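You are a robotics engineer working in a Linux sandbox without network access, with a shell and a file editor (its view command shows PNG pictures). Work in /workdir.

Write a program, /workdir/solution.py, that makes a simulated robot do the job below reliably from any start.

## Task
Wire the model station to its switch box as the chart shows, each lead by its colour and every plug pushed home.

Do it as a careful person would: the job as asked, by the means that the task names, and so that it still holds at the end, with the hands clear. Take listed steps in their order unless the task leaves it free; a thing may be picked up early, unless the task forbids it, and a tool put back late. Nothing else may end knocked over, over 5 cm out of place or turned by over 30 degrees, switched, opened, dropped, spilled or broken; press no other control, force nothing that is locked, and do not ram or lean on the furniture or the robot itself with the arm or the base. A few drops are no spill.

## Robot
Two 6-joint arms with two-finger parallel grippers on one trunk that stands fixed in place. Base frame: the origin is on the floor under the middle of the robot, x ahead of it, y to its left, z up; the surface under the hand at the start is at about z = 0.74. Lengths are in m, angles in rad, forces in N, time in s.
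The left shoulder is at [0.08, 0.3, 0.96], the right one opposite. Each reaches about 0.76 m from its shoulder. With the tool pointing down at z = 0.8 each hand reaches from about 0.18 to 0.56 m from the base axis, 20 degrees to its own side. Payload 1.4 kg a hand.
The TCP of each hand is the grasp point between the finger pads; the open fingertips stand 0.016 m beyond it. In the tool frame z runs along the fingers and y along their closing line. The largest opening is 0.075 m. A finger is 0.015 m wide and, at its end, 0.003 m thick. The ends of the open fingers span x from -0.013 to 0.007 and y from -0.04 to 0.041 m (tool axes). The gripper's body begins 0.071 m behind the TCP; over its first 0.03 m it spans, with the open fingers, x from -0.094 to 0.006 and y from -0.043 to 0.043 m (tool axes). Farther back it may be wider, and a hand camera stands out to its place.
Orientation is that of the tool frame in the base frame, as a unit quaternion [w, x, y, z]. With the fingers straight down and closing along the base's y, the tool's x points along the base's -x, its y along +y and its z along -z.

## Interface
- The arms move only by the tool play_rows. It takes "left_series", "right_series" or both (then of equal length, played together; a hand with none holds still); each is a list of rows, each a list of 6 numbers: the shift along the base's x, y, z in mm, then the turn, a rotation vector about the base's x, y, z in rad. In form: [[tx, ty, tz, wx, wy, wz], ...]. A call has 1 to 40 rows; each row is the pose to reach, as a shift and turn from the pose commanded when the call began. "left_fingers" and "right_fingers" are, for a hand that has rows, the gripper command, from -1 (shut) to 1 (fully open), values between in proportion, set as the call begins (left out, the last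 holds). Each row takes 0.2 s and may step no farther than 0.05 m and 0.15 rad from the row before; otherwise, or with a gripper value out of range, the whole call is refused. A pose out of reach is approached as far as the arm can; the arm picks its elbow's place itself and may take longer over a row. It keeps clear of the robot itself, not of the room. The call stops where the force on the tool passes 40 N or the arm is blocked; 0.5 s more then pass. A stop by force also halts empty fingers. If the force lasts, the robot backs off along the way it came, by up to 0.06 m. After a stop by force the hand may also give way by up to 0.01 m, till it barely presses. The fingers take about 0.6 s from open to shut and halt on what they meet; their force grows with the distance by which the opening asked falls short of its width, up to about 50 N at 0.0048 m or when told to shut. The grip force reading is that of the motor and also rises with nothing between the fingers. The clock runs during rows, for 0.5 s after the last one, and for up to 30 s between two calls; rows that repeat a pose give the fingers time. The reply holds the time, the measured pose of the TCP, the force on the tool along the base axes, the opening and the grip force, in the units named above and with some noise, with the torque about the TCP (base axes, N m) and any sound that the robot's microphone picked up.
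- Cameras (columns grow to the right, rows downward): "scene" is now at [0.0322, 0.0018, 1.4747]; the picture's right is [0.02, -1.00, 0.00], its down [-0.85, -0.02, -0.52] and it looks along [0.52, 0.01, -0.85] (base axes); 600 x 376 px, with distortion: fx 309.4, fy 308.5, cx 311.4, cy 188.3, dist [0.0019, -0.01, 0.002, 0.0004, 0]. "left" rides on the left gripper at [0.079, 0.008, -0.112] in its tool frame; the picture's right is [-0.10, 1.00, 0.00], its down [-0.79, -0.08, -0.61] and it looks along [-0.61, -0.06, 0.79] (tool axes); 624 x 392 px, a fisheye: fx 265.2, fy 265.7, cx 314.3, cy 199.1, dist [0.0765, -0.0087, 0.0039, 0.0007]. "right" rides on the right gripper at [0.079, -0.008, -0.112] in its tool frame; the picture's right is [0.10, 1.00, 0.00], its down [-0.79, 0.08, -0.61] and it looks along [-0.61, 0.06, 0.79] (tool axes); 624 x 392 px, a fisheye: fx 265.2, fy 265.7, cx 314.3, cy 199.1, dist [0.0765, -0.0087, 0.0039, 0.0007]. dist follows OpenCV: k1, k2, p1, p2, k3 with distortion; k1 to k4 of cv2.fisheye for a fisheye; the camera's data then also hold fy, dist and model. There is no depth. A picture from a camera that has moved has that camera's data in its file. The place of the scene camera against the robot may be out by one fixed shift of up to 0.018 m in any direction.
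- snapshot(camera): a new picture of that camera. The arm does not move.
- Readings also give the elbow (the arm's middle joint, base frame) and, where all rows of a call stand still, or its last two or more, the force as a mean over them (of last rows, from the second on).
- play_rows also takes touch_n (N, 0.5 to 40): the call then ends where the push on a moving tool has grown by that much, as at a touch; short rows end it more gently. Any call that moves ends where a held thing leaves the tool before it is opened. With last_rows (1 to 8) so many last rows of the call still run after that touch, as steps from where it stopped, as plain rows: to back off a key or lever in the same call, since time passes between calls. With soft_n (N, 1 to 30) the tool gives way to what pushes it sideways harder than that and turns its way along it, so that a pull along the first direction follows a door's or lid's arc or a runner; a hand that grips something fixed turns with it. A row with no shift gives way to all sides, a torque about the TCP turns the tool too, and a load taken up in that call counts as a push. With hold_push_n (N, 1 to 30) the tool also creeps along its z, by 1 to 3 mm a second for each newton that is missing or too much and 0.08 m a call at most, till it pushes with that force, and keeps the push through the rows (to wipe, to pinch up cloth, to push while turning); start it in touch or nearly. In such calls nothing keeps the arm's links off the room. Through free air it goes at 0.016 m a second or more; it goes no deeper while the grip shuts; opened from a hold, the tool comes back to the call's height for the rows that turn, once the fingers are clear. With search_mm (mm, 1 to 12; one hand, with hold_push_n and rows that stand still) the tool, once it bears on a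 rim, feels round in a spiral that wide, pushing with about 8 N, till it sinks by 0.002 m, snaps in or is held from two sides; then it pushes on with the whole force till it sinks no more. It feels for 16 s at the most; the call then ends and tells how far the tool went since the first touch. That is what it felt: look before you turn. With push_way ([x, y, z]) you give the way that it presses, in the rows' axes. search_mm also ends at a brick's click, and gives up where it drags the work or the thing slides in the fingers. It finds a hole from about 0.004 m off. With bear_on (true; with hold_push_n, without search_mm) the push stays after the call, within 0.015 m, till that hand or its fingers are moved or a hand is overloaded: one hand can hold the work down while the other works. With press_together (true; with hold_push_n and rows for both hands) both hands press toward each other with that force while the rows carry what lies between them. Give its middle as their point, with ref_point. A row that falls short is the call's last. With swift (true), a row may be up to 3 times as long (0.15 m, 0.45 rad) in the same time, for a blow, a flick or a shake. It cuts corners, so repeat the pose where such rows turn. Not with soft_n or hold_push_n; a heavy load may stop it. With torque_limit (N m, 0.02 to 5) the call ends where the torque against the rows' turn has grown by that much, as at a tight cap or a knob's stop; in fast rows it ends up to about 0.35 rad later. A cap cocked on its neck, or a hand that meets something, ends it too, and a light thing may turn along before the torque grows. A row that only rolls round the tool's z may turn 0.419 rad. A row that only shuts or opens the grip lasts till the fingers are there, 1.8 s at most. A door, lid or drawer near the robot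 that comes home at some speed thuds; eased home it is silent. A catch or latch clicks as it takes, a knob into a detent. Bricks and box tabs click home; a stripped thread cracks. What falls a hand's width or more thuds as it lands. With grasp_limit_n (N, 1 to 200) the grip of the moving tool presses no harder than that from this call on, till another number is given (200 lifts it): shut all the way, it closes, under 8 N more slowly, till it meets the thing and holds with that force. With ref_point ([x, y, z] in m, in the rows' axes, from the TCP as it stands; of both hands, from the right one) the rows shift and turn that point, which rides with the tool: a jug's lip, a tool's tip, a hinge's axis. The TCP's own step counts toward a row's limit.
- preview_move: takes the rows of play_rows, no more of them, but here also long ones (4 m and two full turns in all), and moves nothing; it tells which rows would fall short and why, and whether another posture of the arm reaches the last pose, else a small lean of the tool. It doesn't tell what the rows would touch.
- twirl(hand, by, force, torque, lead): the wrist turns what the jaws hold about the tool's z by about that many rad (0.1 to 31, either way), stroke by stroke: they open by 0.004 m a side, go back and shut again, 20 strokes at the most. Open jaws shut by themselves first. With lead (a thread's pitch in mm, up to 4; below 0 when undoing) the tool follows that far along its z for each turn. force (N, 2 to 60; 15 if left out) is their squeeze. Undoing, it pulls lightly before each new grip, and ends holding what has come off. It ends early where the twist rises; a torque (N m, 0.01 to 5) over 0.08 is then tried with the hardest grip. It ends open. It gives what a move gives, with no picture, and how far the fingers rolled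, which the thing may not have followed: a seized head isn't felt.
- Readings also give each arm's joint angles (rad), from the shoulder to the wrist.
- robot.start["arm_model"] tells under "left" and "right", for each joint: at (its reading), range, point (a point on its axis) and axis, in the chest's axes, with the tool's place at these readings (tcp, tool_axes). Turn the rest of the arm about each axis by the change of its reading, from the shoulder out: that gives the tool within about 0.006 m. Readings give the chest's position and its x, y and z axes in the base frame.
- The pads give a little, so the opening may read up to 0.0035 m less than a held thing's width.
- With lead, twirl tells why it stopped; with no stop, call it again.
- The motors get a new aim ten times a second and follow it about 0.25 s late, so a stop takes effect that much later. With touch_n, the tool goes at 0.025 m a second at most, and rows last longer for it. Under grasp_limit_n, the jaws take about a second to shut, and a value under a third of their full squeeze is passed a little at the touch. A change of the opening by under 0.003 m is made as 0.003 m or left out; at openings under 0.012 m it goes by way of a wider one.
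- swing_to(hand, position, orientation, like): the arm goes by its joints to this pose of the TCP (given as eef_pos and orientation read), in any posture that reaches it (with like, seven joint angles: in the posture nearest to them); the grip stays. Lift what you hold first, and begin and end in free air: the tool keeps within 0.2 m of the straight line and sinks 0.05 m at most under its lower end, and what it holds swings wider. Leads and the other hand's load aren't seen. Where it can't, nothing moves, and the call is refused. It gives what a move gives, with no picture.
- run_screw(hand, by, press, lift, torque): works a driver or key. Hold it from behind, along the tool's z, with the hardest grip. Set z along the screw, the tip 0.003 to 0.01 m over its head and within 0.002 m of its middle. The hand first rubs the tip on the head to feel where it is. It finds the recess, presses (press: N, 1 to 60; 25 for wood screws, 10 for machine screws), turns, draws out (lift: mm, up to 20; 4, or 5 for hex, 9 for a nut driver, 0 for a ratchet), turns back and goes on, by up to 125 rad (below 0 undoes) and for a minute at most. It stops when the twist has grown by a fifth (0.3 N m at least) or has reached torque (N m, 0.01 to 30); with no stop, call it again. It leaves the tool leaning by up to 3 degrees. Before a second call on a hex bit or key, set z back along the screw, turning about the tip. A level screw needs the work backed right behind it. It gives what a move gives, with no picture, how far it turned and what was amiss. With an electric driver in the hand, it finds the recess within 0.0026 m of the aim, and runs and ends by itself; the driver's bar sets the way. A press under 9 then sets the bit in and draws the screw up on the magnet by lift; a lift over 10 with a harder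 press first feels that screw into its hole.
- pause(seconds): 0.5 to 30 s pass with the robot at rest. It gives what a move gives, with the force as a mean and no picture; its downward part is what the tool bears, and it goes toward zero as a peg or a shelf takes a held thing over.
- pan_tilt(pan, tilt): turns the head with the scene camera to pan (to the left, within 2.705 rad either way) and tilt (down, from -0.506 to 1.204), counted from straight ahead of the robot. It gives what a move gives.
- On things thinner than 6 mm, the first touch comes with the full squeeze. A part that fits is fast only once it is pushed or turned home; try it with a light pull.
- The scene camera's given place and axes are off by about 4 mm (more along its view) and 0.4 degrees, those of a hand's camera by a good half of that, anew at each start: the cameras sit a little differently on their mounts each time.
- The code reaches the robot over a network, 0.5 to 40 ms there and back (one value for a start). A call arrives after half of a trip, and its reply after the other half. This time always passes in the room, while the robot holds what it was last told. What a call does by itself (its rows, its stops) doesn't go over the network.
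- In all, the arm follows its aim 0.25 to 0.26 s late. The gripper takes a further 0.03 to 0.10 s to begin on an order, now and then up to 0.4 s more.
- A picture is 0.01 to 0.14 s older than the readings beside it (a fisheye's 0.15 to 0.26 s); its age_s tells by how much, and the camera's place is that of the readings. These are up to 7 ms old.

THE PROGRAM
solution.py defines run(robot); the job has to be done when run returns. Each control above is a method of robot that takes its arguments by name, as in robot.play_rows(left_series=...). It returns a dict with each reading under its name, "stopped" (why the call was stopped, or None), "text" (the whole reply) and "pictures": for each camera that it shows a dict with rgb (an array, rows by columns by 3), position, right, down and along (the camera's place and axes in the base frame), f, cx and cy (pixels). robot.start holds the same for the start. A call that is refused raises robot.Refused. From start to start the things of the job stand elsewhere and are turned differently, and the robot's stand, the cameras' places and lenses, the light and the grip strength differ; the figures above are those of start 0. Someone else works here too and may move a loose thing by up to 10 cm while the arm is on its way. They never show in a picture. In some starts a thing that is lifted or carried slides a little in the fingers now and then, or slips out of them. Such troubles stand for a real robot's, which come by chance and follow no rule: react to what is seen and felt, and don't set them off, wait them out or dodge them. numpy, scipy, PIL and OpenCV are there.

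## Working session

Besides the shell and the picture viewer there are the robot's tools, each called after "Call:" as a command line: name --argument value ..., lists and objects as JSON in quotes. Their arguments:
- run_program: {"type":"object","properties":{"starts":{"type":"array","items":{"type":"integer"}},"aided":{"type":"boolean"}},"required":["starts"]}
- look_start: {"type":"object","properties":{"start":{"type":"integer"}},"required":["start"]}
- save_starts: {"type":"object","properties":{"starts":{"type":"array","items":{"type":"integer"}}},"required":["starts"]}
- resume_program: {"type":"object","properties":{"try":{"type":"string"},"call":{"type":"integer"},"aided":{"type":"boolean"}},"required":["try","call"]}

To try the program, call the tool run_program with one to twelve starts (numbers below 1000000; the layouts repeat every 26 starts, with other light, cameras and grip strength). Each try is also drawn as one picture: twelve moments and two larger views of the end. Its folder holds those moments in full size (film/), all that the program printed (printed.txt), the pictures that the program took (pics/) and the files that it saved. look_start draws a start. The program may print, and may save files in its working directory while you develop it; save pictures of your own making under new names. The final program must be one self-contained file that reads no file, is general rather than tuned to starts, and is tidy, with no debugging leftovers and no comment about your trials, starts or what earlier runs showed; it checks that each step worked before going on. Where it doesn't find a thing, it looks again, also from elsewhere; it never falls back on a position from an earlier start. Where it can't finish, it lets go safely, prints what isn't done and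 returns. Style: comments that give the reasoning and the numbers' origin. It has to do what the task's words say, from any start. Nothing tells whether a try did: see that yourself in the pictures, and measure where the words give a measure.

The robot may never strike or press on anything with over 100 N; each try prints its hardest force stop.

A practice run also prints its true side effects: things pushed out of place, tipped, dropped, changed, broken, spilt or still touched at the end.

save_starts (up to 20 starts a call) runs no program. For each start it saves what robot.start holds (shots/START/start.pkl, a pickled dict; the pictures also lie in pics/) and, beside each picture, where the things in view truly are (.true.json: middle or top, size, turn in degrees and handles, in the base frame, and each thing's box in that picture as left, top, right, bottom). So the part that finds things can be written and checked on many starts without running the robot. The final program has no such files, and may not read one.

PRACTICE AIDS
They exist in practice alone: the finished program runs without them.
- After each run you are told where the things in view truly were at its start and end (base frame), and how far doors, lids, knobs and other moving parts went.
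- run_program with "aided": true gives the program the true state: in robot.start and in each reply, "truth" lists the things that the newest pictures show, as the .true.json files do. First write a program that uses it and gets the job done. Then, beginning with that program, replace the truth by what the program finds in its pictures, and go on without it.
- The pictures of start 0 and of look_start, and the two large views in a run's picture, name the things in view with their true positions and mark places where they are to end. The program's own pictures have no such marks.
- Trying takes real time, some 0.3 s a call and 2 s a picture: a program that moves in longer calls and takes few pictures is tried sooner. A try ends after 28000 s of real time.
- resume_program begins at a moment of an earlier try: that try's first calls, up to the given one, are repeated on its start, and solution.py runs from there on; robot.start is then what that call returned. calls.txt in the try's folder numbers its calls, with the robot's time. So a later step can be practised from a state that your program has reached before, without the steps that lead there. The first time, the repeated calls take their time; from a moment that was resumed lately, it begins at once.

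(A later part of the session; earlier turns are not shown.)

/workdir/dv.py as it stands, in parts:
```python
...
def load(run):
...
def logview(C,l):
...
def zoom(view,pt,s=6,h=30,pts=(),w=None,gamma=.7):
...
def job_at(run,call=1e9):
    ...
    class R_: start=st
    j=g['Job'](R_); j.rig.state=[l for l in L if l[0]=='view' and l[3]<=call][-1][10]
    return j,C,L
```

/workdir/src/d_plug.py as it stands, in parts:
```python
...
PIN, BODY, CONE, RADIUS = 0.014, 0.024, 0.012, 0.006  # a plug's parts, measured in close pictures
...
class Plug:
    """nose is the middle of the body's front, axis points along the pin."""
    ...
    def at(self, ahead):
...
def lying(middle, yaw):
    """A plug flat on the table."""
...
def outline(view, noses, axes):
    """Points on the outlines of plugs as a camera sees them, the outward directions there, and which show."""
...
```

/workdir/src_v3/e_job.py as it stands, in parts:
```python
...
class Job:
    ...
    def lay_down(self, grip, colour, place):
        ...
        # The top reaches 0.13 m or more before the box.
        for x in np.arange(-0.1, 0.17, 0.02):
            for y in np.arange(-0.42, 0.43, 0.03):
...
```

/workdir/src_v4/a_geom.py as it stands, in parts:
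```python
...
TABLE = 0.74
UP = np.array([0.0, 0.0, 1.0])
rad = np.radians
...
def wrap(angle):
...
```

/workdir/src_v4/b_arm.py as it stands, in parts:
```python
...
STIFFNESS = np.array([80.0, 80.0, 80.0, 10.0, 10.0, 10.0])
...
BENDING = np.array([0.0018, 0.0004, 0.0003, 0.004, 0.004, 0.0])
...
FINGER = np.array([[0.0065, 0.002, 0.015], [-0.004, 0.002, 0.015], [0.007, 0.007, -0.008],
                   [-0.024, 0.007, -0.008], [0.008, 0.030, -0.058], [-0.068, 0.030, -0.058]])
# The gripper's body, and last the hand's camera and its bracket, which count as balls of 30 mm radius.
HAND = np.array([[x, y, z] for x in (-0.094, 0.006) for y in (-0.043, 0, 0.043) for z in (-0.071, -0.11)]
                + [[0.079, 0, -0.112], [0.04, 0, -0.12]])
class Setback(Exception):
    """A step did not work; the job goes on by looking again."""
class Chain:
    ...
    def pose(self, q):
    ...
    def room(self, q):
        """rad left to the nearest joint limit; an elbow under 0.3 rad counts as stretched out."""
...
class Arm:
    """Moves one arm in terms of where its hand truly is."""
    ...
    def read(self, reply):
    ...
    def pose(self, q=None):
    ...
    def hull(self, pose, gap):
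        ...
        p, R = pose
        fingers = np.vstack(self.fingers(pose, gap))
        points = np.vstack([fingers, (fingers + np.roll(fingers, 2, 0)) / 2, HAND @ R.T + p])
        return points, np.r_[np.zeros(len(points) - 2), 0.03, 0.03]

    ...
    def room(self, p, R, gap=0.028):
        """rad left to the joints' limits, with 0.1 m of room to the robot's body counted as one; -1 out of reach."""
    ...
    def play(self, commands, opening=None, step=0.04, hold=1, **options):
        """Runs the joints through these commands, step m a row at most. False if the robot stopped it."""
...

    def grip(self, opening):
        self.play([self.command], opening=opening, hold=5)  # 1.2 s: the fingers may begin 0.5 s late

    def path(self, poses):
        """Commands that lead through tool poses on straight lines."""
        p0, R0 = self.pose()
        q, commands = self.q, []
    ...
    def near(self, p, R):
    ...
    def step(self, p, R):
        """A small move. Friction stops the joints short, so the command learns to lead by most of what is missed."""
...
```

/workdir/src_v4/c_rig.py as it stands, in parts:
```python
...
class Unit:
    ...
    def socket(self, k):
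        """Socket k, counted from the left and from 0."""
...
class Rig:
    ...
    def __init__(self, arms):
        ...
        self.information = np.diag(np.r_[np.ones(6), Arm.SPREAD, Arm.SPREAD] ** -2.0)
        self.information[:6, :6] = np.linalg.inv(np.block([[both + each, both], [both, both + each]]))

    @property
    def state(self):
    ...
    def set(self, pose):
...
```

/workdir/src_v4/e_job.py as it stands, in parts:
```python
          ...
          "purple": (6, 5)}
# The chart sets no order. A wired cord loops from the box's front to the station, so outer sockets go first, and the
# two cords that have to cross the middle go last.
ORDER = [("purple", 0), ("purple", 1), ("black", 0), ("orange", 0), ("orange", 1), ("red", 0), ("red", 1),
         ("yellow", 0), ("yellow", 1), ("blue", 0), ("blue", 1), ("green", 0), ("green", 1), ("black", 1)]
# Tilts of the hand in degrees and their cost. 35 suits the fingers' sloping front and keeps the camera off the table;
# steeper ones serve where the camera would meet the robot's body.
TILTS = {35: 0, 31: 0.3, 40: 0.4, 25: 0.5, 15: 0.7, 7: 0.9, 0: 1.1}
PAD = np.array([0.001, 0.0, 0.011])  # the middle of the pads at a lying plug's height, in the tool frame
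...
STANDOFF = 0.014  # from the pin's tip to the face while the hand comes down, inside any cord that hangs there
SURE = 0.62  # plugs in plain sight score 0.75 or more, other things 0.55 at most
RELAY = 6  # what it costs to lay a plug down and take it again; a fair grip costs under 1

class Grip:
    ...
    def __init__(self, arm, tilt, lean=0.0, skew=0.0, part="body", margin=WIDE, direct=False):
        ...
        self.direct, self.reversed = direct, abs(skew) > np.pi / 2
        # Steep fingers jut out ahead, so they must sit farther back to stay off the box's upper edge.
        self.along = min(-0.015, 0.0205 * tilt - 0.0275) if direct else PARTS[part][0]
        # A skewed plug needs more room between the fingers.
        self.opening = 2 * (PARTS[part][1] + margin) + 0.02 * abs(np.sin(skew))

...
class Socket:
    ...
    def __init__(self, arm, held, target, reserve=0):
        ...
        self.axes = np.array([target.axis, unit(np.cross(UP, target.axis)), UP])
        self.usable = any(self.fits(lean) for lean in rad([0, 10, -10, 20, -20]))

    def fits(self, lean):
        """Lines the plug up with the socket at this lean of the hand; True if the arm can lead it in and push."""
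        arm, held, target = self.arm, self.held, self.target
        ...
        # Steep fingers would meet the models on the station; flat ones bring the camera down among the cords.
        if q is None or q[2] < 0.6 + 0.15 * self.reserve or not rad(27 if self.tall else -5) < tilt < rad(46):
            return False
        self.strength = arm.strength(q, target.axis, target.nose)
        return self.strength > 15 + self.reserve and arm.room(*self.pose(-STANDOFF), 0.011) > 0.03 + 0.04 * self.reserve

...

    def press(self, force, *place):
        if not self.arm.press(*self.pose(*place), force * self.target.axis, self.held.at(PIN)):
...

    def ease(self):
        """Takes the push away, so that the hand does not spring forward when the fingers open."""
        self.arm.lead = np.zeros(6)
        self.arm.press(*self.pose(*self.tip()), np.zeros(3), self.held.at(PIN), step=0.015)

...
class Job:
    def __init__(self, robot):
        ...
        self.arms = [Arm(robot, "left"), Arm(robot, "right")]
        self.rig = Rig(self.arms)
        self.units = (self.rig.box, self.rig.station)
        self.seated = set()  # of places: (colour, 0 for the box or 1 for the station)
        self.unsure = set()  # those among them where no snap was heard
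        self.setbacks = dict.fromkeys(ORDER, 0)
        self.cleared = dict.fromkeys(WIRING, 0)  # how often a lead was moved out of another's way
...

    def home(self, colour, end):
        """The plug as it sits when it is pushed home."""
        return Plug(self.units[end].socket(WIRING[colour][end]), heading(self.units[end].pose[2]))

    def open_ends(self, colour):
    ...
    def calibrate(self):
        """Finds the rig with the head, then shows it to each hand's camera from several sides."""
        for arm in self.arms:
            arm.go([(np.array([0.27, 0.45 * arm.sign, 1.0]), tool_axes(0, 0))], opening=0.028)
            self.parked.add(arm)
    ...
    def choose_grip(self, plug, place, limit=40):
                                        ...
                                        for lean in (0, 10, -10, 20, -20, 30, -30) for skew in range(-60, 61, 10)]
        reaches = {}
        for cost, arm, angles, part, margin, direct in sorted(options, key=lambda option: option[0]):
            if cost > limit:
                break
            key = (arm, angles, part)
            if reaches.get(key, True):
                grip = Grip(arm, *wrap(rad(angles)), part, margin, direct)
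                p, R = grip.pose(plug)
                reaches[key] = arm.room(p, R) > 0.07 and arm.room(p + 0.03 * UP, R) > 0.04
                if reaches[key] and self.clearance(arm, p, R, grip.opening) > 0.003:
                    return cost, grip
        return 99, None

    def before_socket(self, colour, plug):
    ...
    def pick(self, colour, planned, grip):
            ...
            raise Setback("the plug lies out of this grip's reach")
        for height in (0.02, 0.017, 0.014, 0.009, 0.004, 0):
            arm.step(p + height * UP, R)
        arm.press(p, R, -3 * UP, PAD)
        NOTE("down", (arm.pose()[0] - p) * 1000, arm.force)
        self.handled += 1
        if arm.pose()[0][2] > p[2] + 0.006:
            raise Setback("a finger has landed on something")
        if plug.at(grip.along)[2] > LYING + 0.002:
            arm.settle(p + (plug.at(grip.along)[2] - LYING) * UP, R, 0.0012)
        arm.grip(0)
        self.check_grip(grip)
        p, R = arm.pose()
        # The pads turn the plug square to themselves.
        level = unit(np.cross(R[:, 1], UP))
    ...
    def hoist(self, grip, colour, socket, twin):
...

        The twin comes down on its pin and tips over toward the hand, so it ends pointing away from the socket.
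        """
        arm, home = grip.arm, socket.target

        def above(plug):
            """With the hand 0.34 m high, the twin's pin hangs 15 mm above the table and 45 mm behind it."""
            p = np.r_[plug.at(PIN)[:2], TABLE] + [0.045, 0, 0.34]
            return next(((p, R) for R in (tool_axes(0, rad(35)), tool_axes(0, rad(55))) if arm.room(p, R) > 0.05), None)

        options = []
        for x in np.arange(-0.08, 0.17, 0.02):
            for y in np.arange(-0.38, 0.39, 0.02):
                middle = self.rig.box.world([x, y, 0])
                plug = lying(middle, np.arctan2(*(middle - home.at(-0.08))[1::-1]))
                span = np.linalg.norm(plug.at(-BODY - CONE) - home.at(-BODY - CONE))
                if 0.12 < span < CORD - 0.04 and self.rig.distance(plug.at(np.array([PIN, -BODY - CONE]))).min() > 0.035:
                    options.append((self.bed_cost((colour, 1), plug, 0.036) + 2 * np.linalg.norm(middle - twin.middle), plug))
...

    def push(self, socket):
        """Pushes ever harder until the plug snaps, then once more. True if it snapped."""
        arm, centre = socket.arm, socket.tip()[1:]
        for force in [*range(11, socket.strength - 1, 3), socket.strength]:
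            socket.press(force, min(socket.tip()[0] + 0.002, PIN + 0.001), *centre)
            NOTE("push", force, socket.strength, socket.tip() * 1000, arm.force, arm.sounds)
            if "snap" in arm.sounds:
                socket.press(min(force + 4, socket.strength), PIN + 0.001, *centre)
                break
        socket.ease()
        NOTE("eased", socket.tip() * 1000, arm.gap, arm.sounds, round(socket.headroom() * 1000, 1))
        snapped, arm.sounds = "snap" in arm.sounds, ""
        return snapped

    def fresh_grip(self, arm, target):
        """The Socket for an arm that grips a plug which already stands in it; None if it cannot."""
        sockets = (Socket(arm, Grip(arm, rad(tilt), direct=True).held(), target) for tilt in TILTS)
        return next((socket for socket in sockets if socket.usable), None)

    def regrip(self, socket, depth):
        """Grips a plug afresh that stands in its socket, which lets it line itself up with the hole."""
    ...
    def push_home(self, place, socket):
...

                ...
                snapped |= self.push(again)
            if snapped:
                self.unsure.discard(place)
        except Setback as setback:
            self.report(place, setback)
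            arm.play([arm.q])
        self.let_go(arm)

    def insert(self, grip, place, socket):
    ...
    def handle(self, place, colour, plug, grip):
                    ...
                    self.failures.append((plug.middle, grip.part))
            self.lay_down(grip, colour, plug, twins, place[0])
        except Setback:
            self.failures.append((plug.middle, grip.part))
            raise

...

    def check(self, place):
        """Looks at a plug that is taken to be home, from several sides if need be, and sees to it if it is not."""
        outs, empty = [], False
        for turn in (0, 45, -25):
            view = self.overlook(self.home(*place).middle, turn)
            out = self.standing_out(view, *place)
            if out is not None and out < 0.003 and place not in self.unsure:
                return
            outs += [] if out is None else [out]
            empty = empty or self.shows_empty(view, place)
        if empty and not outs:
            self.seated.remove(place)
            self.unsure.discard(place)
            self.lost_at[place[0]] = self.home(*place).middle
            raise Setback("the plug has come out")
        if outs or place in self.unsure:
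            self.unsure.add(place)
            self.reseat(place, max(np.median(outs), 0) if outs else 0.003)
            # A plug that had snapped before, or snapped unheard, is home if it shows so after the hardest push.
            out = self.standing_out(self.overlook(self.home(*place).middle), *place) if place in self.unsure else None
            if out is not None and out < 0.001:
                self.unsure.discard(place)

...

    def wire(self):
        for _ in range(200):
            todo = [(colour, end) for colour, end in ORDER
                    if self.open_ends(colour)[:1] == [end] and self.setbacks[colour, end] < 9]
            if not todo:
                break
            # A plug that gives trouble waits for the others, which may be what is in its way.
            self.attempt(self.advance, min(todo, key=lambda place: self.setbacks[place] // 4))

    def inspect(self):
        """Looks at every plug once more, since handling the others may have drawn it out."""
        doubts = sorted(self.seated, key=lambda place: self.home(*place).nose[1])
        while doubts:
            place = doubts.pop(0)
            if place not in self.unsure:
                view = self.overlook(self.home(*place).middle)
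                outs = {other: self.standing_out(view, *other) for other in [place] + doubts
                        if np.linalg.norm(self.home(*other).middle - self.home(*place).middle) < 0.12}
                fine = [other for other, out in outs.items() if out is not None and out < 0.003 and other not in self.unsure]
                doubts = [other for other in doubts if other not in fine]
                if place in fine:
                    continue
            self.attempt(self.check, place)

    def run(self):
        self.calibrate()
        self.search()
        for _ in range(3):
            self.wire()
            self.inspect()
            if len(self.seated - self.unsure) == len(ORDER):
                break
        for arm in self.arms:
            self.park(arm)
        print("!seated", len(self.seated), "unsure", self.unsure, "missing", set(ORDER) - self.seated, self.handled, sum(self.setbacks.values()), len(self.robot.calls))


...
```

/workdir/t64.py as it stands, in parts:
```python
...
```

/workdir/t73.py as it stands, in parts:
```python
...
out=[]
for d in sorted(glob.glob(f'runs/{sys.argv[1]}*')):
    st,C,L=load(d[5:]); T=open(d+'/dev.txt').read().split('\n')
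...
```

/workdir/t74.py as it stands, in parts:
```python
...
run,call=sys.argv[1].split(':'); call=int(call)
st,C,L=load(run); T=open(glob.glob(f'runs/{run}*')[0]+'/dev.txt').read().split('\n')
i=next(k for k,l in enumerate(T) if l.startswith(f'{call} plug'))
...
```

View /workdir/v/a.png

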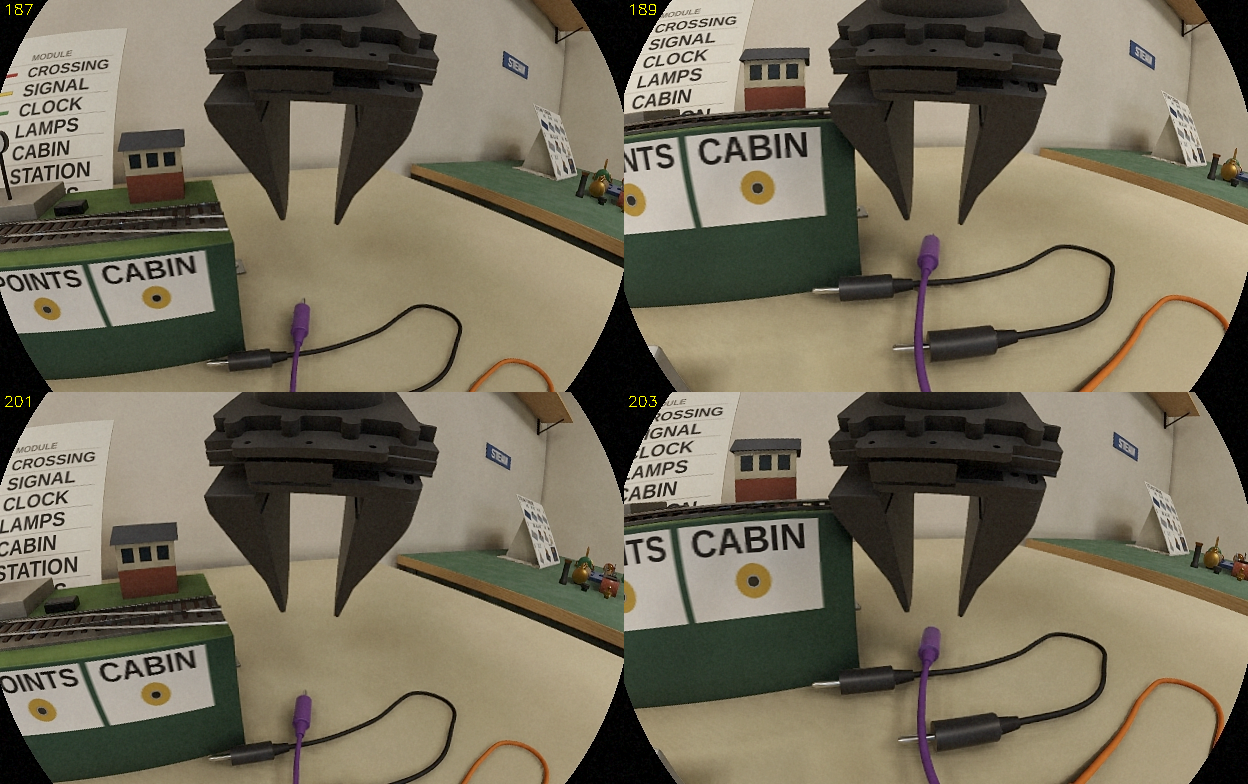

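```bash
cd /workdir && python - <<'E'
from sub import *
B='/workdir/src/b_arm.py'; J='/workdir/src/e_job.py'
sub(B,[
('''# The gripper's body, and last''','''# Points all over its side, so close that no corner of the rig can poke between them.
SKIN = np.vstack([np.linspace(np.linspace(*FINGER[k:k + 2], 7), np.linspace(*FINGER[k + 2:k + 4], 7), rows).reshape(-1, 3)
                  for k, rows in ((0, 2), (2, 7))])
# The gripper's body, and last'''),
("for x in (-0.094, 0.006) for y in (-0.043, 0, 0.043)","for x in np.linspace(-0.094, 0.006, 6) for y in (-0.043, 0, 0.043)"),
('''        fingers = np.vstack(self.fingers(pose, gap))
        points = np.vstack([fingers, (fingers + np.roll(fingers, 2, 0)) / 2, HAND @ R.T + p])
''','''        points = np.vstack(self.fingers(pose, gap, SKIN) + [HAND @ R.T + p])
'''),
])
method(B,'fingers','''
    def fingers(self, pose=None, gap=None, shape=FINGER):
        """Points on the inner and outer sides of both fingers, in the base frame."""
        p, R = pose or self.pose()
        half = (self.gap if gap is None else gap) / 2
        points = np.vstack([shape * [1, 0, 1], shape]) + [0, half, 0]
        return [(points * [1, s, 1]) @ R.T + p for s in (1, -1)]
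''')
method(B,'grip','''
    def grip(self, opening):
        for _ in range(2):  # a stop by force halts the fingers too
            if self.play([self.command], opening=opening, hold=5):  # 1.2 s: the fingers may begin 0.5 s late
                break
''')
method(B,'press','''
    def press(self, poses, force, at, step=0.008):
        """Exerts a force, acting at the tool's point at, in poses that are already in touch.

        Commanding the tool deeper would fold the soft wrist; each joint is given just its own share instead.
        """
        commands = []
        for p, R in poses:
            q = self.near(p, R)
            torques = self.torques(q, force, p + R @ at)
            self.bend = BENDING * torques
            commands.append(q + self.lead + torques / STIFFNESS + self.bend)
        return self.play(commands, step=step, hold=2)
''')
sub(J,[
('''# The chart sets no order. A wired cord loops from the box's front to the station, so outer sockets go first, and the
# two cords that have to cross the middle go last.
ORDER = [("purple", 0), ("purple", 1), ("black", 0), ("orange", 0), ("orange", 1), ("red", 0), ("red", 1),
         ("yellow", 0), ("yellow", 1), ("blue", 0), ("blue", 1), ("green", 0), ("green", 1), ("black", 1)]
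''','''# The chart sets no order. A wired cord loops outward from the box's front to the station and covers the sockets there,
# so the box is filled from both ends inward; each cord then lies on top of those before it.
ORDER = [(colour, end) for colour in ("purple", "black", "orange", "red", "yellow", "green", "blue") for end in (0, 1)]
'''),
("7: 0.9, 0: 1.1}","7: 0.9, 0: 1.1, -7: 1.6}"),
("RELAY = 6 ","PATIENCE = 5000  # s after which nothing new is begun; without setbacks the job takes about 1200\nRELAY = 6 "),
('''        # Steep fingers jut out ahead, so they must sit farther back to stay off the box's upper edge.
        self.along = min(-0.015, 0.0205 * tilt - 0.0275) if direct else PARTS[part][0]
''','''        # Steep fingers jut out ahead, so they must sit farther back to stay off the box's upper edge; but not so far
        # that one pad misses the body of a skewed plug.
        rearmost = 0.0205 * max(tilt, 0) - 0.0275 + 0.01 * abs(np.sin(skew))
        self.along = min(-0.015, rearmost) if direct else PARTS[part][0]
'''),
("rad(27 if self.tall else -5)","rad(27 if self.tall else -12)"),
("self.arm.press(*self.pose(*self.tip()), np.zeros(3)","self.arm.press([self.pose(*self.tip())], np.zeros(3)"),
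('''        for height in (0.02, 0.017, 0.014, 0.009, 0.004, 0):
            arm.step(p + height * UP, R)
        arm.press(p, R, -3 * UP, PAD)
        NOTE("down", (arm.pose()[0] - p) * 1000, arm.force)
        self.handled += 1
''','''        self.handled += 1
        for height in (0.02, 0.017, 0.014, 0.009, 0.004, 0):
            arm.step(p + height * UP, R)
            if height < 0.01 and arm.pose()[0][2] > p[2] + height + 0.008:
                break
        else:
            arm.press([(p, R)], -3 * UP, PAD)
        NOTE("down", (arm.pose()[0] - p) * 1000, arm.force)
'''),
('''        self.rig = Rig(self.arms)
        self.units = (self.rig.box, self.rig.station)
        self.seated = set()  # of places: (colour, 0 for the box or 1 for the station)
        self.unsure = set()  # those among them where no snap was heard
''','''        self.rig = None
        self.seated = set()  # of places: (colour, 0 for the box or 1 for the station)
        self.snapped = set()  # those among them where a snap was heard
        self.unsure = set()  # those where the last push brought none
'''),
('''        return Plug(self.units[end].socket(WIRING[colour][end]), heading(self.units[end].pose[2]))
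''','''        owner = self.rig.station if end else self.rig.box
        return Plug(owner.socket(WIRING[colour][end]), heading(owner.pose[2]))
'''),
('''        """Finds the rig with the head, then shows it to each hand's camera from several sides."""
''','''        """Finds the rig with the head, then shows it to each hand's camera from several sides."""
        self.rig = Rig(self.arms)
'''),
('''        reaches = {}
        for cost, arm, angles, part, margin, direct in sorted(options, key=lambda option: option[0]):
            if cost > limit:
                break
            key = (arm, angles, part)
            if reaches.get(key, True):
                grip = Grip(arm, *wrap(rad(angles)), part, margin, direct)
                p, R = grip.pose(plug)
                reaches[key] = arm.room(p, R) > 0.07 and arm.room(p + 0.03 * UP, R) > 0.04
                if reaches[key] and self.clearance(arm, p, R, grip.opening) > 0.003:
                    return cost, grip
        return 99, None
''','''        best, rooms = (99, None), {}
        for cost, arm, angles, part, margin, direct in sorted(options, key=lambda option: option[0]):
            if cost >= min(limit, best[0]):
                break
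            key = (arm, angles, part)
            if rooms.get(key, 1) > 0.07:
                grip = Grip(arm, *wrap(rad(angles)), part, margin, direct)
                p, R = grip.pose(plug)
                if key not in rooms:
                    rooms[key] = min(arm.room(p, R), arm.room(p + 0.03 * UP, R) + 0.03)
                gap = self.clearance(arm, p, R, grip.opening) if rooms[key] > 0.07 else 0
                # What only just fits may no longer do so when the plug is seen from close by.
                cost += 1.0 * (rooms[key] < 0.13) + 1.5 * (gap < 0.008)
                if gap > 0.003 and cost < best[0]:
                    best = (cost, grip)
        return best
'''),
('''        The twin comes down on its pin and tips over toward the hand, so it ends pointing away from the socket.
''','''        The twin comes down on its pin and tips over toward the hand. It ends with its middle 39 mm from that spot, and
        with 0.7 of the heading that points away from the socket.
'''),
("            p = np.r_[plug.at(PIN)[:2], TABLE] + [0.045, 0, 0.34]\n","            p = plug.middle + 0.039 * heading(plug.yaw / 0.7) + [0.045, 0, 0.34 - RADIUS]\n"),
("for x in np.arange(-0.08, 0.17, 0.02):","for x in np.arange(-0.1, 0.17, 0.02):"),
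("plug = lying(middle, np.arctan2(","plug = lying(middle, 0.7 * np.arctan2("),
("if 0.12 < span < CORD - 0.04 and","if 0.11 < span < CORD - 0.045 and"),
('''            self.lay_down(grip, colour, plug, twins, place[0])
''','''            self.lay_down(grip, colour, plug, twins, place[0])
            self.setbacks[place] += colour == place[0] and not grip.direct  # so that this cannot go on for ever
'''),
('''            if snapped:
                self.unsure.discard(place)
        except Setback as setback:
            self.report(place, setback)
            arm.play([arm.q])
''','''            if snapped:
                self.snapped.add(place)
                self.unsure.discard(place)
        except Setback as setback:
            self.report(setback, place)
            arm.play([arm.q])
'''),
('''                    self.report(place, setback)
                    self.failures''','''                    self.report(setback, place)
                    self.failures'''),
])
s=open(J).read()
a=s.index("    def press(self, force, *place):"); b=s.index("    def ease(self):")
open(J,'w').write(s[:a]+'''    def press(self, force, *place, rock=0.0):
        """Pushes straight in; with rock (rad), the hand first circles once about the pin, leaning by that much."""
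        p, R = self.pose(*place)
        pin = p + R @ self.held.at(PIN / 2)
        turns = [rotm(rock * np.array([0, np.cos(angle), np.sin(angle)]) @ self.axes)
                 for angle in np.linspace(0, 2 * np.pi, 17) if rock]
        poses = [(pin + turn @ (p - pin), turn @ R) for turn in turns] + [(p, R)]
        if not self.arm.press(poses, force * self.target.axis, self.held.at(PIN)):
            raise Setback("the arm was stopped")
        if np.abs(self.tip() - place).max() > 0.012:
            raise Setback("the plug does not meet the face where it should")

'''+s[b:])
method(J,'push','''
    def push(self, socket):
        """Pushes ever harder until the plug snaps, then once more. True if it snapped.

        A straight plug snaps at about 11 N. What it takes beyond that is the friction of a pin that is askew by a degree
        or two, which rocking takes away.
        """
        arm, centre = socket.arm, socket.tip()[1:]
        forces = [*range(14, socket.strength - 1, 3), socket.strength]
        for force, rock in [(11, 0)] + [(force, rock) for force in forces for rock in (0, rad(3))]:
            socket.press(force, min(socket.tip()[0] + 0.002, PIN + 0.001), *centre, rock=rock)
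            NOTE("push", force, socket.strength, socket.tip() * 1000, arm.force, arm.sounds, "rock" * bool(rock))
            if "snap" in arm.sounds:
                socket.press(min(force + 4, socket.strength), PIN + 0.001, *centre)
                break
        socket.ease()
        NOTE("eased", socket.tip() * 1000, arm.gap, arm.sounds, round(socket.headroom() * 1000, 1))
        snapped, arm.sounds = "snap" in arm.sounds, ""
        return snapped
''')
method(J,'report','''
    def report(self, setback, place=None):
        if place:
            self.setbacks[place] += 1
        print(f"!{len(self.robot.calls)} {place and place[0] + str(place[1])}: {setback}")
''')
method(J,'check','''
    def check(self, place):
        """Looks at a plug that is taken to be home, from several sides if need be, and sees to it if it is not."""
        outs, empty = [], False
        for turn in (0, 45, -25):
            view = self.overlook(self.home(*place).middle, turn)
            out = self.standing_out(view, *place)
            if out is not None and out < HOME and place in self.snapped:
                self.unsure.discard(place)
                return
            outs += [] if out is None else [out]
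            empty = empty or self.shows_empty(view, place)
        if empty and not outs:
            for places in (self.seated, self.snapped, self.unsure):
                places.discard(place)
            self.lost_at[place[0]] = self.home(*place).middle
            raise Setback("the plug has come out")
        if outs or place in self.unsure:
            self.unsure.add(place)
            self.reseat(place, max(np.median(outs), 0) if outs else HOME)
''')
method(J,'attempt','''
    def attempt(self, step, *arguments, place=None):
        """Runs a step and tells whether it went through; whatever goes wrong in it, the hands end empty and clear."""
        try:
            step(*arguments)
            return True
        except (Setback, self.robot.Refused) as setback:
            self.report(setback, place)
        for arm in self.arms:
            for _ in range(2):
                try:
                    self.withdraw(arm)
                    break
                except (Setback, self.robot.Refused) as setback:
                    self.report(setback)
        return False
''')
method(J,'wire','''
    def wire(self):
        self.setbacks = dict.fromkeys(ORDER, 0)
        while max(arm.reply["time_s"] for arm in self.arms) < PATIENCE:
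            todo = [(colour, end) for colour, end in ORDER
                    if self.open_ends(colour)[:1] == [end] and self.setbacks[colour, end] < 11]
            if not todo:
                break
            # A plug that gives much trouble waits for the others, which may be what is in its way.
            place = min(todo, key=lambda place: self.setbacks[place] > 6)
            self.attempt(self.advance, place, place=place)
''')
method(J,'inspect','''
    def inspect(self):
        """Looks at every plug once more, since handling the others may have drawn it out."""
        doubts = sorted(self.seated, key=lambda place: self.home(*place).nose[1])
        while doubts:
            place = doubts.pop(0)
            if place not in self.unsure:
                view = self.overlook(self.home(*place).middle)
                outs = {other: self.standing_out(view, *other) for other in [place] + doubts
                        if np.linalg.norm(self.home(*other).middle - self.home(*place).middle) < 0.12}
                fine = [other for other, out in outs.items() if out is not None and out < HOME and other not in self.unsure]
                doubts = [other for other in doubts if other not in fine]
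                if place in fine:
                    continue
            self.attempt(self.check, place, place=place)
''')
method(J,'run','''
    def run(self):
        if any(self.attempt(self.calibrate) for _ in range(3)):
            self.attempt(self.search)
            for _ in range(4):
                self.wire()
                if self.attempt(self.inspect) and len(self.seated - self.unsure) == len(ORDER):
                    break
        for arm in self.arms * 2:
            self.attempt(self.park, arm)
        print("!seated", len(self.seated), "unsure", self.unsure, "missing", set(ORDER) - self.seated, self.handled, len(self.robot.calls))
''')
sub(J,[("SURE = 0.62 ","HOME = 0.003  # a plug that has not snapped stands out by more than this; pictures tell it to about 1 mm\nSURE = 0.62 ")])
sub('/workdir/src/c_rig.py',[('''        self.information[:6, :6] = np.linalg.inv(np.block([[both + each, both], [both, both + each]]))
''','''        self.information[:6, :6] = np.linalg.inv(np.block([[both + each, both], [both, both + each]]))
        self.state = np.r_[np.zeros(6), Arm.MEAN, Arm.MEAN]
''')])
s=open('/workdir/dv.py').read()
open('/workdir/dv.py','w').write(s.replace("j=g['Job'](R_); j.rig.state","j=g['Job'](R_); j.rig=Rig(j.arms); j.rig.state"))
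E
./b.sh; python lint.py; python t64.py 019_start42 red 0; python t64.py 019_start45 purple 0
```

```text
unused last in play
unused p0 in play
unused turn in path
unused p in fingers
unused R in fingers
unused points in fingers
unused local in distance
unused reach in track
unused station in learn
unused box in learn
unused hue in sort_colours
unused contrast in plug_score
unused shows in plug_score
unused pin in press
unused end in hoist
unused turn in hoist
unused p in let_go
unused view in inspect
unused c in call
never used: []
[0.315  0.0601 0.0412] [array([-2.7, -1.1,  0.2,  2.9, -0.4, -0.9]), array([ 2.5, -1.7,  1. , -3.6,  0.9,  2.8])]
left 35 False [(22, 0.21, -0.03), (27, 0.47, -0.03), (20, 0.01, -0.03)]
left 31 False [(21, 0.26, -0.03), (25, 0.52, -0.03), (19, 0.07, -0.03)]
left 40 False [(24, 0.14, -0.03), (29, 0.41, -0.03), (21, -0.06, -0.03)]
left 25 False [(19, 0.34, -0.03), (24, 0.59, -0.03), (18, 0.15, -0.03)]
left 15 False [(18, 0.47, -0.025), (22, 0.71, -0.03), (17, 0.31, -0.03)]
left 7 False [(18, 0.59, -0.011), (21, 0.81, -0.019), (17, 0.44, -0.016)]
left 0 False [(18, 0.69, 0.003), (21, 0.89, -0.004), (17, 0.55, -0.002)]
left -7 True [(18, 0.8, 0.019), (21, 0.78, 0.012), (17, 0.68, 0.014)]
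right 35 False [(23, 0.73, -0.03), (22, 0.92, -0.03), None]
right 31 False [(23, 0.67, -0.03), (21, 0.93, -0.03), None]
right 40 False [(25, 0.79, -0.03), (23, 0.91, -0.03), None]
right 25 False [(22, 0.59, -0.03), (21, 0.95, -0.03), None]
right 15 False [(0, 0.42, -0.021), (20, 0.99, -0.027), None]
right 7 False [(0, 0.21, -0.007), (19, 1.01, -0.013), None]
right 0 False [None, (20, 0.9, 0.001), None]
right -7 True [None, (20, 0.75, 0.018), None]
[ 0.3167 -0.0622 -0.0452] [array([ 2.7, -1.1,  0.2, -3.6,  0.7,  2.8]), array([-2.7, -0.4,  0.4,  2.4,  0.1, -2.1])]
left 35 False [(24, 0.72, -0.03), None, (22, 0.93, -0.03)]
left 31 False [(23, 0.67, -0.03), None, (21, 0.94, -0.03)]
left 40 False [(25, 0.79, -0.03), None, (23, 0.92, -0.03)]
left 25 False [(22, 0.58, -0.03), None, (21, 0.96, -0.03)]
left 15 False [(0, 0.41, -0.021), None, (20, 1.0, -0.027)]
left 7 False [(0, 0.15, -0.007), None, (20, 1.01, -0.013)]
left 0 False [None, None, (20, 0.89, 0.002)]
left -7 True [None, None, (20, 0.74, 0.019)]
right 35 False [(22, 0.21, -0.03), (20, 0.01, -0.03), (27, 0.47, -0.03)]
right 31 False [(21, 0.26, -0.03), (19, 0.07, -0.03), (25, 0.52, -0.03)]
right 40 False [(23, 0.15, -0.03), (21, -0.05, -0.03), (29, 0.41, -0.03)]
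right 25 False [(19, 0.34, -0.03), (18, 0.16, -0.03), (24, 0.59, -0.03)]
right 15 False [(18, 0.48, -0.024), (17, 0.31, -0.028), (22, 0.71, -0.03)]
right 7 False [(18, 0.59, -0.009), (17, 0.44, -0.014), (21, 0.82, -0.018)]
right 0 False [(18, 0.69, 0.005), (17, 0.56, 0.0), (21, 0.89, -0.003)]
right -7 True [(18, 0.81, 0.02), (17, 0.69, 0.016), (21, 0.78, 0.013)]
```

```bash
cd /workdir && cat t63.py; ls shots | head -40 | tr '\n' ' '; python - <<'E'
import json,glob
f=glob.glob('/workdir/shots/16/pics/*scene*.true.json')[0]; d=json.load(open(f)); print(str(d)[:900])
E
```

```text
from dv import *
exec(open('src/e_job.py').read())
P=pickle.load(open('poses.pkl','rb'))
NOTE=lambda *a:None
class R_: start=pickle.load(open(f'shots/0/start.pkl','rb'))
j=Job(R_)
for s,pl,k in ((0,('yellow',1),0),(21,('yellow',1),0),(21,('red',1),0),(18,('purple',0),1),(18,('purple',1),1),(18,('orange',1),1),(0,('blue',0),0)):
    j.rig.set(P[s]-[0.008,0,0]); a=j.arms[k]; out=[]
    for t in (31,35,40,45):
        S=Socket(a,Grip(a,rad(t),direct=True).held(),j.home(*pl)); S.fits(0)
        q=a.angles(*S.pose(PIN)); g=a.torques(q,S.target.axis,S.target.nose)*(1/STIFFNESS+BENDING)*20
        out.append((t,S.strength,bool(S.usable)))
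    print(s,pl,out,g.round(2),np.linalg.norm(a.chain.pose(q+g)[0]-a.chain.pose(q)[0]).round(3),(q+g).round(2))
0 1 10 11 12 13 14 15 16 17 18 19 2 20 21 22 23 24 25 3 4 5 6 7 8 9 {'time_s': 0.0, 'things': [{'name': 'red lead', 'centre': [0.195, 0.453, 0.743], 'corners': [[0.168, 0.5, 0.742], [0.188, 0.383, 0.746], [0.228, 0.391, 0.746], [0.2, 0.509, 0.742]], 'top_z': 0.746, 'box': [147, 227, 189, 233]}, {'name': 'red plug', 'centre': [0.192, 0.361, 0.746], 'size': [0.012, 0.012, 0.05], 'yaw': -175.0, 'tilt': 90, 'foot_top_z': [0.74, 0.753], 'box': [186, 237, 204, 242]}, {'name': 'red plug', 'centre': [0.232, 0.368, 0.746], 'size': [0.012, 0.012, 0.05], 'yaw': 17.0, 'tilt': 90, 'foot_top_z': [0.74, 0.753], 'box': [189, 224, 206, 229]}, {'name': 'yellow lead', 'centre': [0.28, 0.39, 0.743], 'corners': [[0.248, 0.437, 0.742], [0.288, 0.321, 0.746], [0.324, 0.336, 0.746], [0.273, 0.447, 0.742]], 'top_z': 0.746, 'box': [176, 200, 218, 221]}, {'name': 'yellow plug', 'centre': [0.297, 0.3, 0.746], 'size': [0.012, 0.012, 0.05], 'yaw': 27.0, 'tilt': 90, 'foot_top_z': [0.7
```

```bash
cd /workdir && cat > t76.py <<'E'
# Monte Carlo: does some tilt serve each place, per layout with random joint errors
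from dv import *
exec(open('src/e_job.py').read())
P=pickle.load(open('poses.pkl','rb'))
NOTE=lambda *a:None
E=[]
for d in sorted(glob.glob('runs/019*')):
    L=load(d[5:])[2]; x=[l for l in L if l[0]=='view'][-1][10]; E+=[x[6:24],x[24:]]
E=np.array(E); print(np.degrees(E[:,:6]).round(1).T)
rs=np.random.default_rng(0)
for s in range(26):
    class R_: start=pickle.load(open(f'shots/{s}/start.pkl','rb'))
    j=Job(R_); j.rig=Rig(j.arms); bad={}; m7=0
    for k in range(8):
        j.rig.set(P[s]+[rs.normal()*.004,0,0])
        for a in j.arms: a.errors=E[rs.integers(len(E))].copy(); a.errors[:6]*=rs.choice([-1,1],6)
        for pl in ORDER:
            ok=next((t for t in TILTS for a in j.arms if Socket(a,Grip(a,rad(t),direct=True).held(),j.home(*pl),1).usable),None)
            if ok is None: bad[pl]=bad.get(pl,0)+1
            m7+=ok==-7
    print(s,P[s].round(3),m7,bad)
E
time python t76.py
```

```text
[[ 0.5 -0.5 -0.6  0.  -2.2  2.4 -0.6  0.7 -0.5  0.8  2.5 -2.  -2.7  2.5  0.6 -0.9  2.7 -2.7 -1.5  0.9]
 [-1.5 -0.9 -1.  -2.5 -0.6 -1.4 -1.4 -1.2 -0.8 -0.1 -1.4 -1.  -1.1 -1.7 -0.8 -1.2 -1.1 -0.4 -1.  -3.2]
 [ 0.5  0.1  0.3  1.7  0.4  0.7  0.7  0.2  0.5 -0.2  0.8  0.4  0.2  1.  -0.   0.8  0.2  0.4  0.3  2.1]
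 [-3.  -1.5  0.7 -0.4  2.3 -2.2 -1.9 -2.1  0.5 -0.5 -3.1  2.6  2.9 -3.6 -1.   0.4 -3.6  2.4  0.8 -4.1]
 [ 0.3  0.5 -0.9 -0.  -0.7  2.3 -0.9  1.7  1.  -0.2  0.8  0.9 -0.4  0.9 -0.9  0.2  0.7  0.1  0.7 -2.4]
 [ 1.3 -0.9  1.7  2.1  0.2  1.7  1.4 -0.1 -2.8  0.1  1.5  3.9 -0.9  2.8 -0.4 -2.   2.8 -2.1  1.1  0.5]]
0 [0.524 0.017 0.   ] 0 {}
1 [ 0.53  -0.005  0.   ] 0 {}
2 [0.534 0.103 0.   ] 0 {}
3 [ 0.486 -0.058 -0.01 ] 0 {}
4 [ 0.54   0.002 -0.01 ] 0 {}
5 [0.486 0.046 0.   ] 0 {}
6 [ 0.472 -0.062  0.   ] 0 {}
7 [ 0.522 -0.007  0.01 ] 0 {}
8 [ 0.434 -0.06   0.   ] 0 {}
9 [0.468 0.014 0.   ] 0 {}
10 [ 0.514  0.101 -0.01 ] 0 {}
11 [0.544 0.    0.   ] 0 {}
12 [0.48  0.048 0.   ] 0 {}
13 [0.534 0.098 0.   ] 0 {}
14 [ 0.48  -0.094  0.   ] 0 {}
15 [ 0.474 -0.043 -0.01 ] 0 {}
16 [0.428 0.055 0.   ] 1 {}
17 [ 0.528 -0.05  -0.01 ] 0 {}
18 [ 0.476 -0.142  0.   ] 0 {('purple', 0): 1}
19 [ 0.426 -0.065  0.   ] 1 {}
20 [ 0.532 -0.05   0.   ] 0 {}
21 [0.578 0.096 0.   ] 0 {}
22 [0.548 0.005 0.   ] 0 {}
23 [0.534 0.    0.   ] 0 {}
24 [0.518 0.005 0.   ] 0 {}
25 [ 0.486 -0.043 -0.01 ] 0 {}
real	1m0.844s
user	1m0.815s
sys	0m0.182s
```

```bash
cd /workdir && python - <<'E'
from sub import *
J='/workdir/src/e_job.py'
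sub(J,[("any(self.fits(lean) for lean in rad([0, 10, -10, 20, -20]))","any(self.fits(lean, force) for force in (16, 13) for lean in rad([0, 10, -10, 20, -20]))"),
('''    def fits(self, lean):
        """Lines the plug up with the socket at this lean of the hand; True if the arm can lead it in and push."""''','''    def fits(self, lean, force):
        """Lines the plug up with the socket at this lean of the hand; True if the arm can lead it in and push so hard."""'''),
("self.strength > 15 + self.reserve","self.strength >= force + self.reserve")])
E
cat > t77.py <<'E'
# recompute inspections
from dv import *
import re,dv
I={}; tiles=[]
for d in sorted(glob.glob(f'runs/{sys.argv[1]}*')):
    j,C,L=job_at(d[5:]); VV={l[3]+1:l for l in L if l[0]=='view'}; cache={}
    for l in open(d+'/dev.txt'):
        m=re.match(r'(\d+) inspect (\w+) (\d) \[(\S+) .*\] (\S+) (\w+)',l)
        if m:
            c=int(m[1]); v=cache.setdefault(c,None) or logview(C,VV[c]); cache[c]=v; v.tracked=1; j.rig.state=VV[c][10]
            o=j.standing_out(v,m[2],int(m[3])); I.setdefault((m[2],m[3]),[]).append(np.nan if o is None else o*1000)
            if o is None or abs(o)>.0025:
                print(d[-2:],c,m[2],m[3],o and round(o*1000,1),m[4],m[6]); h=j.home(m[2],int(m[3]))
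                t=zoom(v,h.middle,4,30,outline(v,h.nose[None],h.axis[None])[0][0][::3]); cv2.putText(t,f"{d[-2:]} {c} {o and round(o*1000,1)}",(3,14),0,.5,(255,0,255),1); tiles.append(t)
for k in sorted(I): print(k,np.sort(I[k]).round(1))
tiles=tiles[:24]
while len(tiles)%6: tiles.append(tiles[0]*0)
cv2.imwrite('v/a.png',np.vstack([np.hstack(tiles[i:i+6]) for i in range(0,len(tiles),6)]))
E
python t77.py 019
```

```text
26 861 green 1 None -1.0 True
26 861 black 1 2.5 0.8751 True
28 564 red 0 3.0 3.3 True
28 566 red 0 2.7 2.7 True
28 568 red 0 2.8 3.6 True
28 1056 black 1 None 12.6 True
28 1104 black 1 None 13.2 True
28 1144 black 1 None 13.7 True
29 910 blue 1 7.4 7.7 True
29 912 blue 1 6.6 7.4 True
29 914 blue 1 7.4 7.7 True
29 944 blue 1 5.2 5.5 True
29 1121 black 1 5.5 3.3 True
29 1123 black 1 3.5 3.9 True
29 1155 blue 1 4.8 5.6 True
29 1157 blue 1 3.6 5.6 True
29 1159 blue 1 5.7 5.5 True
30 698 blue 1 4.9 5.3 True
30 700 blue 1 3.2 5.7 True
30 702 blue 1 5.4 5.5 True
30 896 yellow 0 7.7 3.6 True
30 901 yellow 0 8.0 9.8 True
30 903 yellow 0 6.5 10.1 True
40 868 black 1 3.3 1.7 True
44 850 green 1 9.0 -1.0 True
44 858 yellow 0 3.7 1.9 True
47 707 red 0 2.6 3.6 True
47 709 red 0 2.9 3.0 True
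47 711 red 0 2.8 3.7 True
47 741 red 0 3.3 3.1 True
47 1220 black 1 None 12.8 True
47 1263 black 1 None 12.7 True
47 1325 black 1 None 13.0 True
47 1347 black 1 None 14.5 True
47 1391 black 1 None 14.6 True
47 1415 black 1 None 12.9 True
47 1437 black 1 None 14.7 True
47 1461 black 1 None 14.2 True
47 1485 black 1 None 14.4 True
47 1509 black 1 None 14.6 True
47 1525 red 0 3.4 3.1 True
47 1527 red 0 2.8 2.8 True
47 1529 red 0 2.8 3.4 True
('black', '0') [-1.  -0.9 -0.7 -0.3 -0.1 -0.1 -0.1  0.1  0.2  0.2  0.2  0.3  0.4  0.7]
('black', '1') [0.3 0.4 0.6 1.  1.7 1.7 1.9 2.5 3.3 3.5 5.5 nan nan nan nan nan nan nan nan nan nan nan nan nan]
('blue', '0') [-0.6 -0.5 -0.4 -0.4 -0.4 -0.4 -0.4 -0.4 -0.3 -0.3 -0.3 -0.2 -0.2  0.2]
('blue', '1') [0.4 0.4 0.7 0.8 0.8 0.9 0.9 1.  1.3 1.3 3.2 3.6 4.8 4.9 5.2 5.4 5.7 6.6 7.4 7.4]
('green', '0') [-0.6 -0.5 -0.5 -0.4 -0.4 -0.3 -0.3 -0.3 -0.2 -0.2 -0.2 -0.1 -0.1 -0. ]
('green', '1') [-1.9 -1.9 -1.8 -1.7 -1.6 -1.6 -1.5 -1.4 -1.4 -1.3 -1.2 -1.2  9.   nan]
('orange', '0') [-1.3 -1.3 -0.8 -0.1 -0.1 -0.   0.1  0.1  0.1  0.1  0.1  0.2  0.3  0.5]
('orange', '1') [-1.3 -1.  -0.9 -0.7 -0.6 -0.6 -0.6 -0.4 -0.4 -0.3 -0.2 -0.2 -0.2  0.1]
('purple', '0') [-1.3 -1.2 -1.2 -0.7 -0.7 -0.7 -0.7 -0.7 -0.7 -0.6 -0.6 -0.4 -0.4 -0.4]
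('purple', '1') [-1.9 -1.4 -1.4 -1.4 -1.4 -1.3 -1.2 -1.1 -1.1 -0.7 -0.6 -0.6  0.   0.2]
('red', '0') [-0.8 -0.7 -0.6 -0.5 -0.5 -0.5 -0.5 -0.5 -0.4 -0.4 -0.3 -0.2  0.1  2.6  2.7  2.8  2.8  2.8  2.8  2.9  3.   3.3  3.4]
('red', '1') [-1.2 -0.7 -0.6 -0.5 -0.4 -0.3 -0.2 -0.2 -0.2 -0.1  0.1  0.2  0.8  1.1]
('yellow', '0') [-0.4 -0.   0.   0.   0.2  0.2  0.2  0.2  0.2  0.4  0.4  0.6  0.6  0.6  1.7  3.7  6.5  7.7  8. ]
('yellow', '1') [-1.8 -1.6 -1.4 -1.4 -1.2 -1.1 -1.1 -1.  -0.8 -0.7 -0.7 -0.5 -0.5 -0.4]
```

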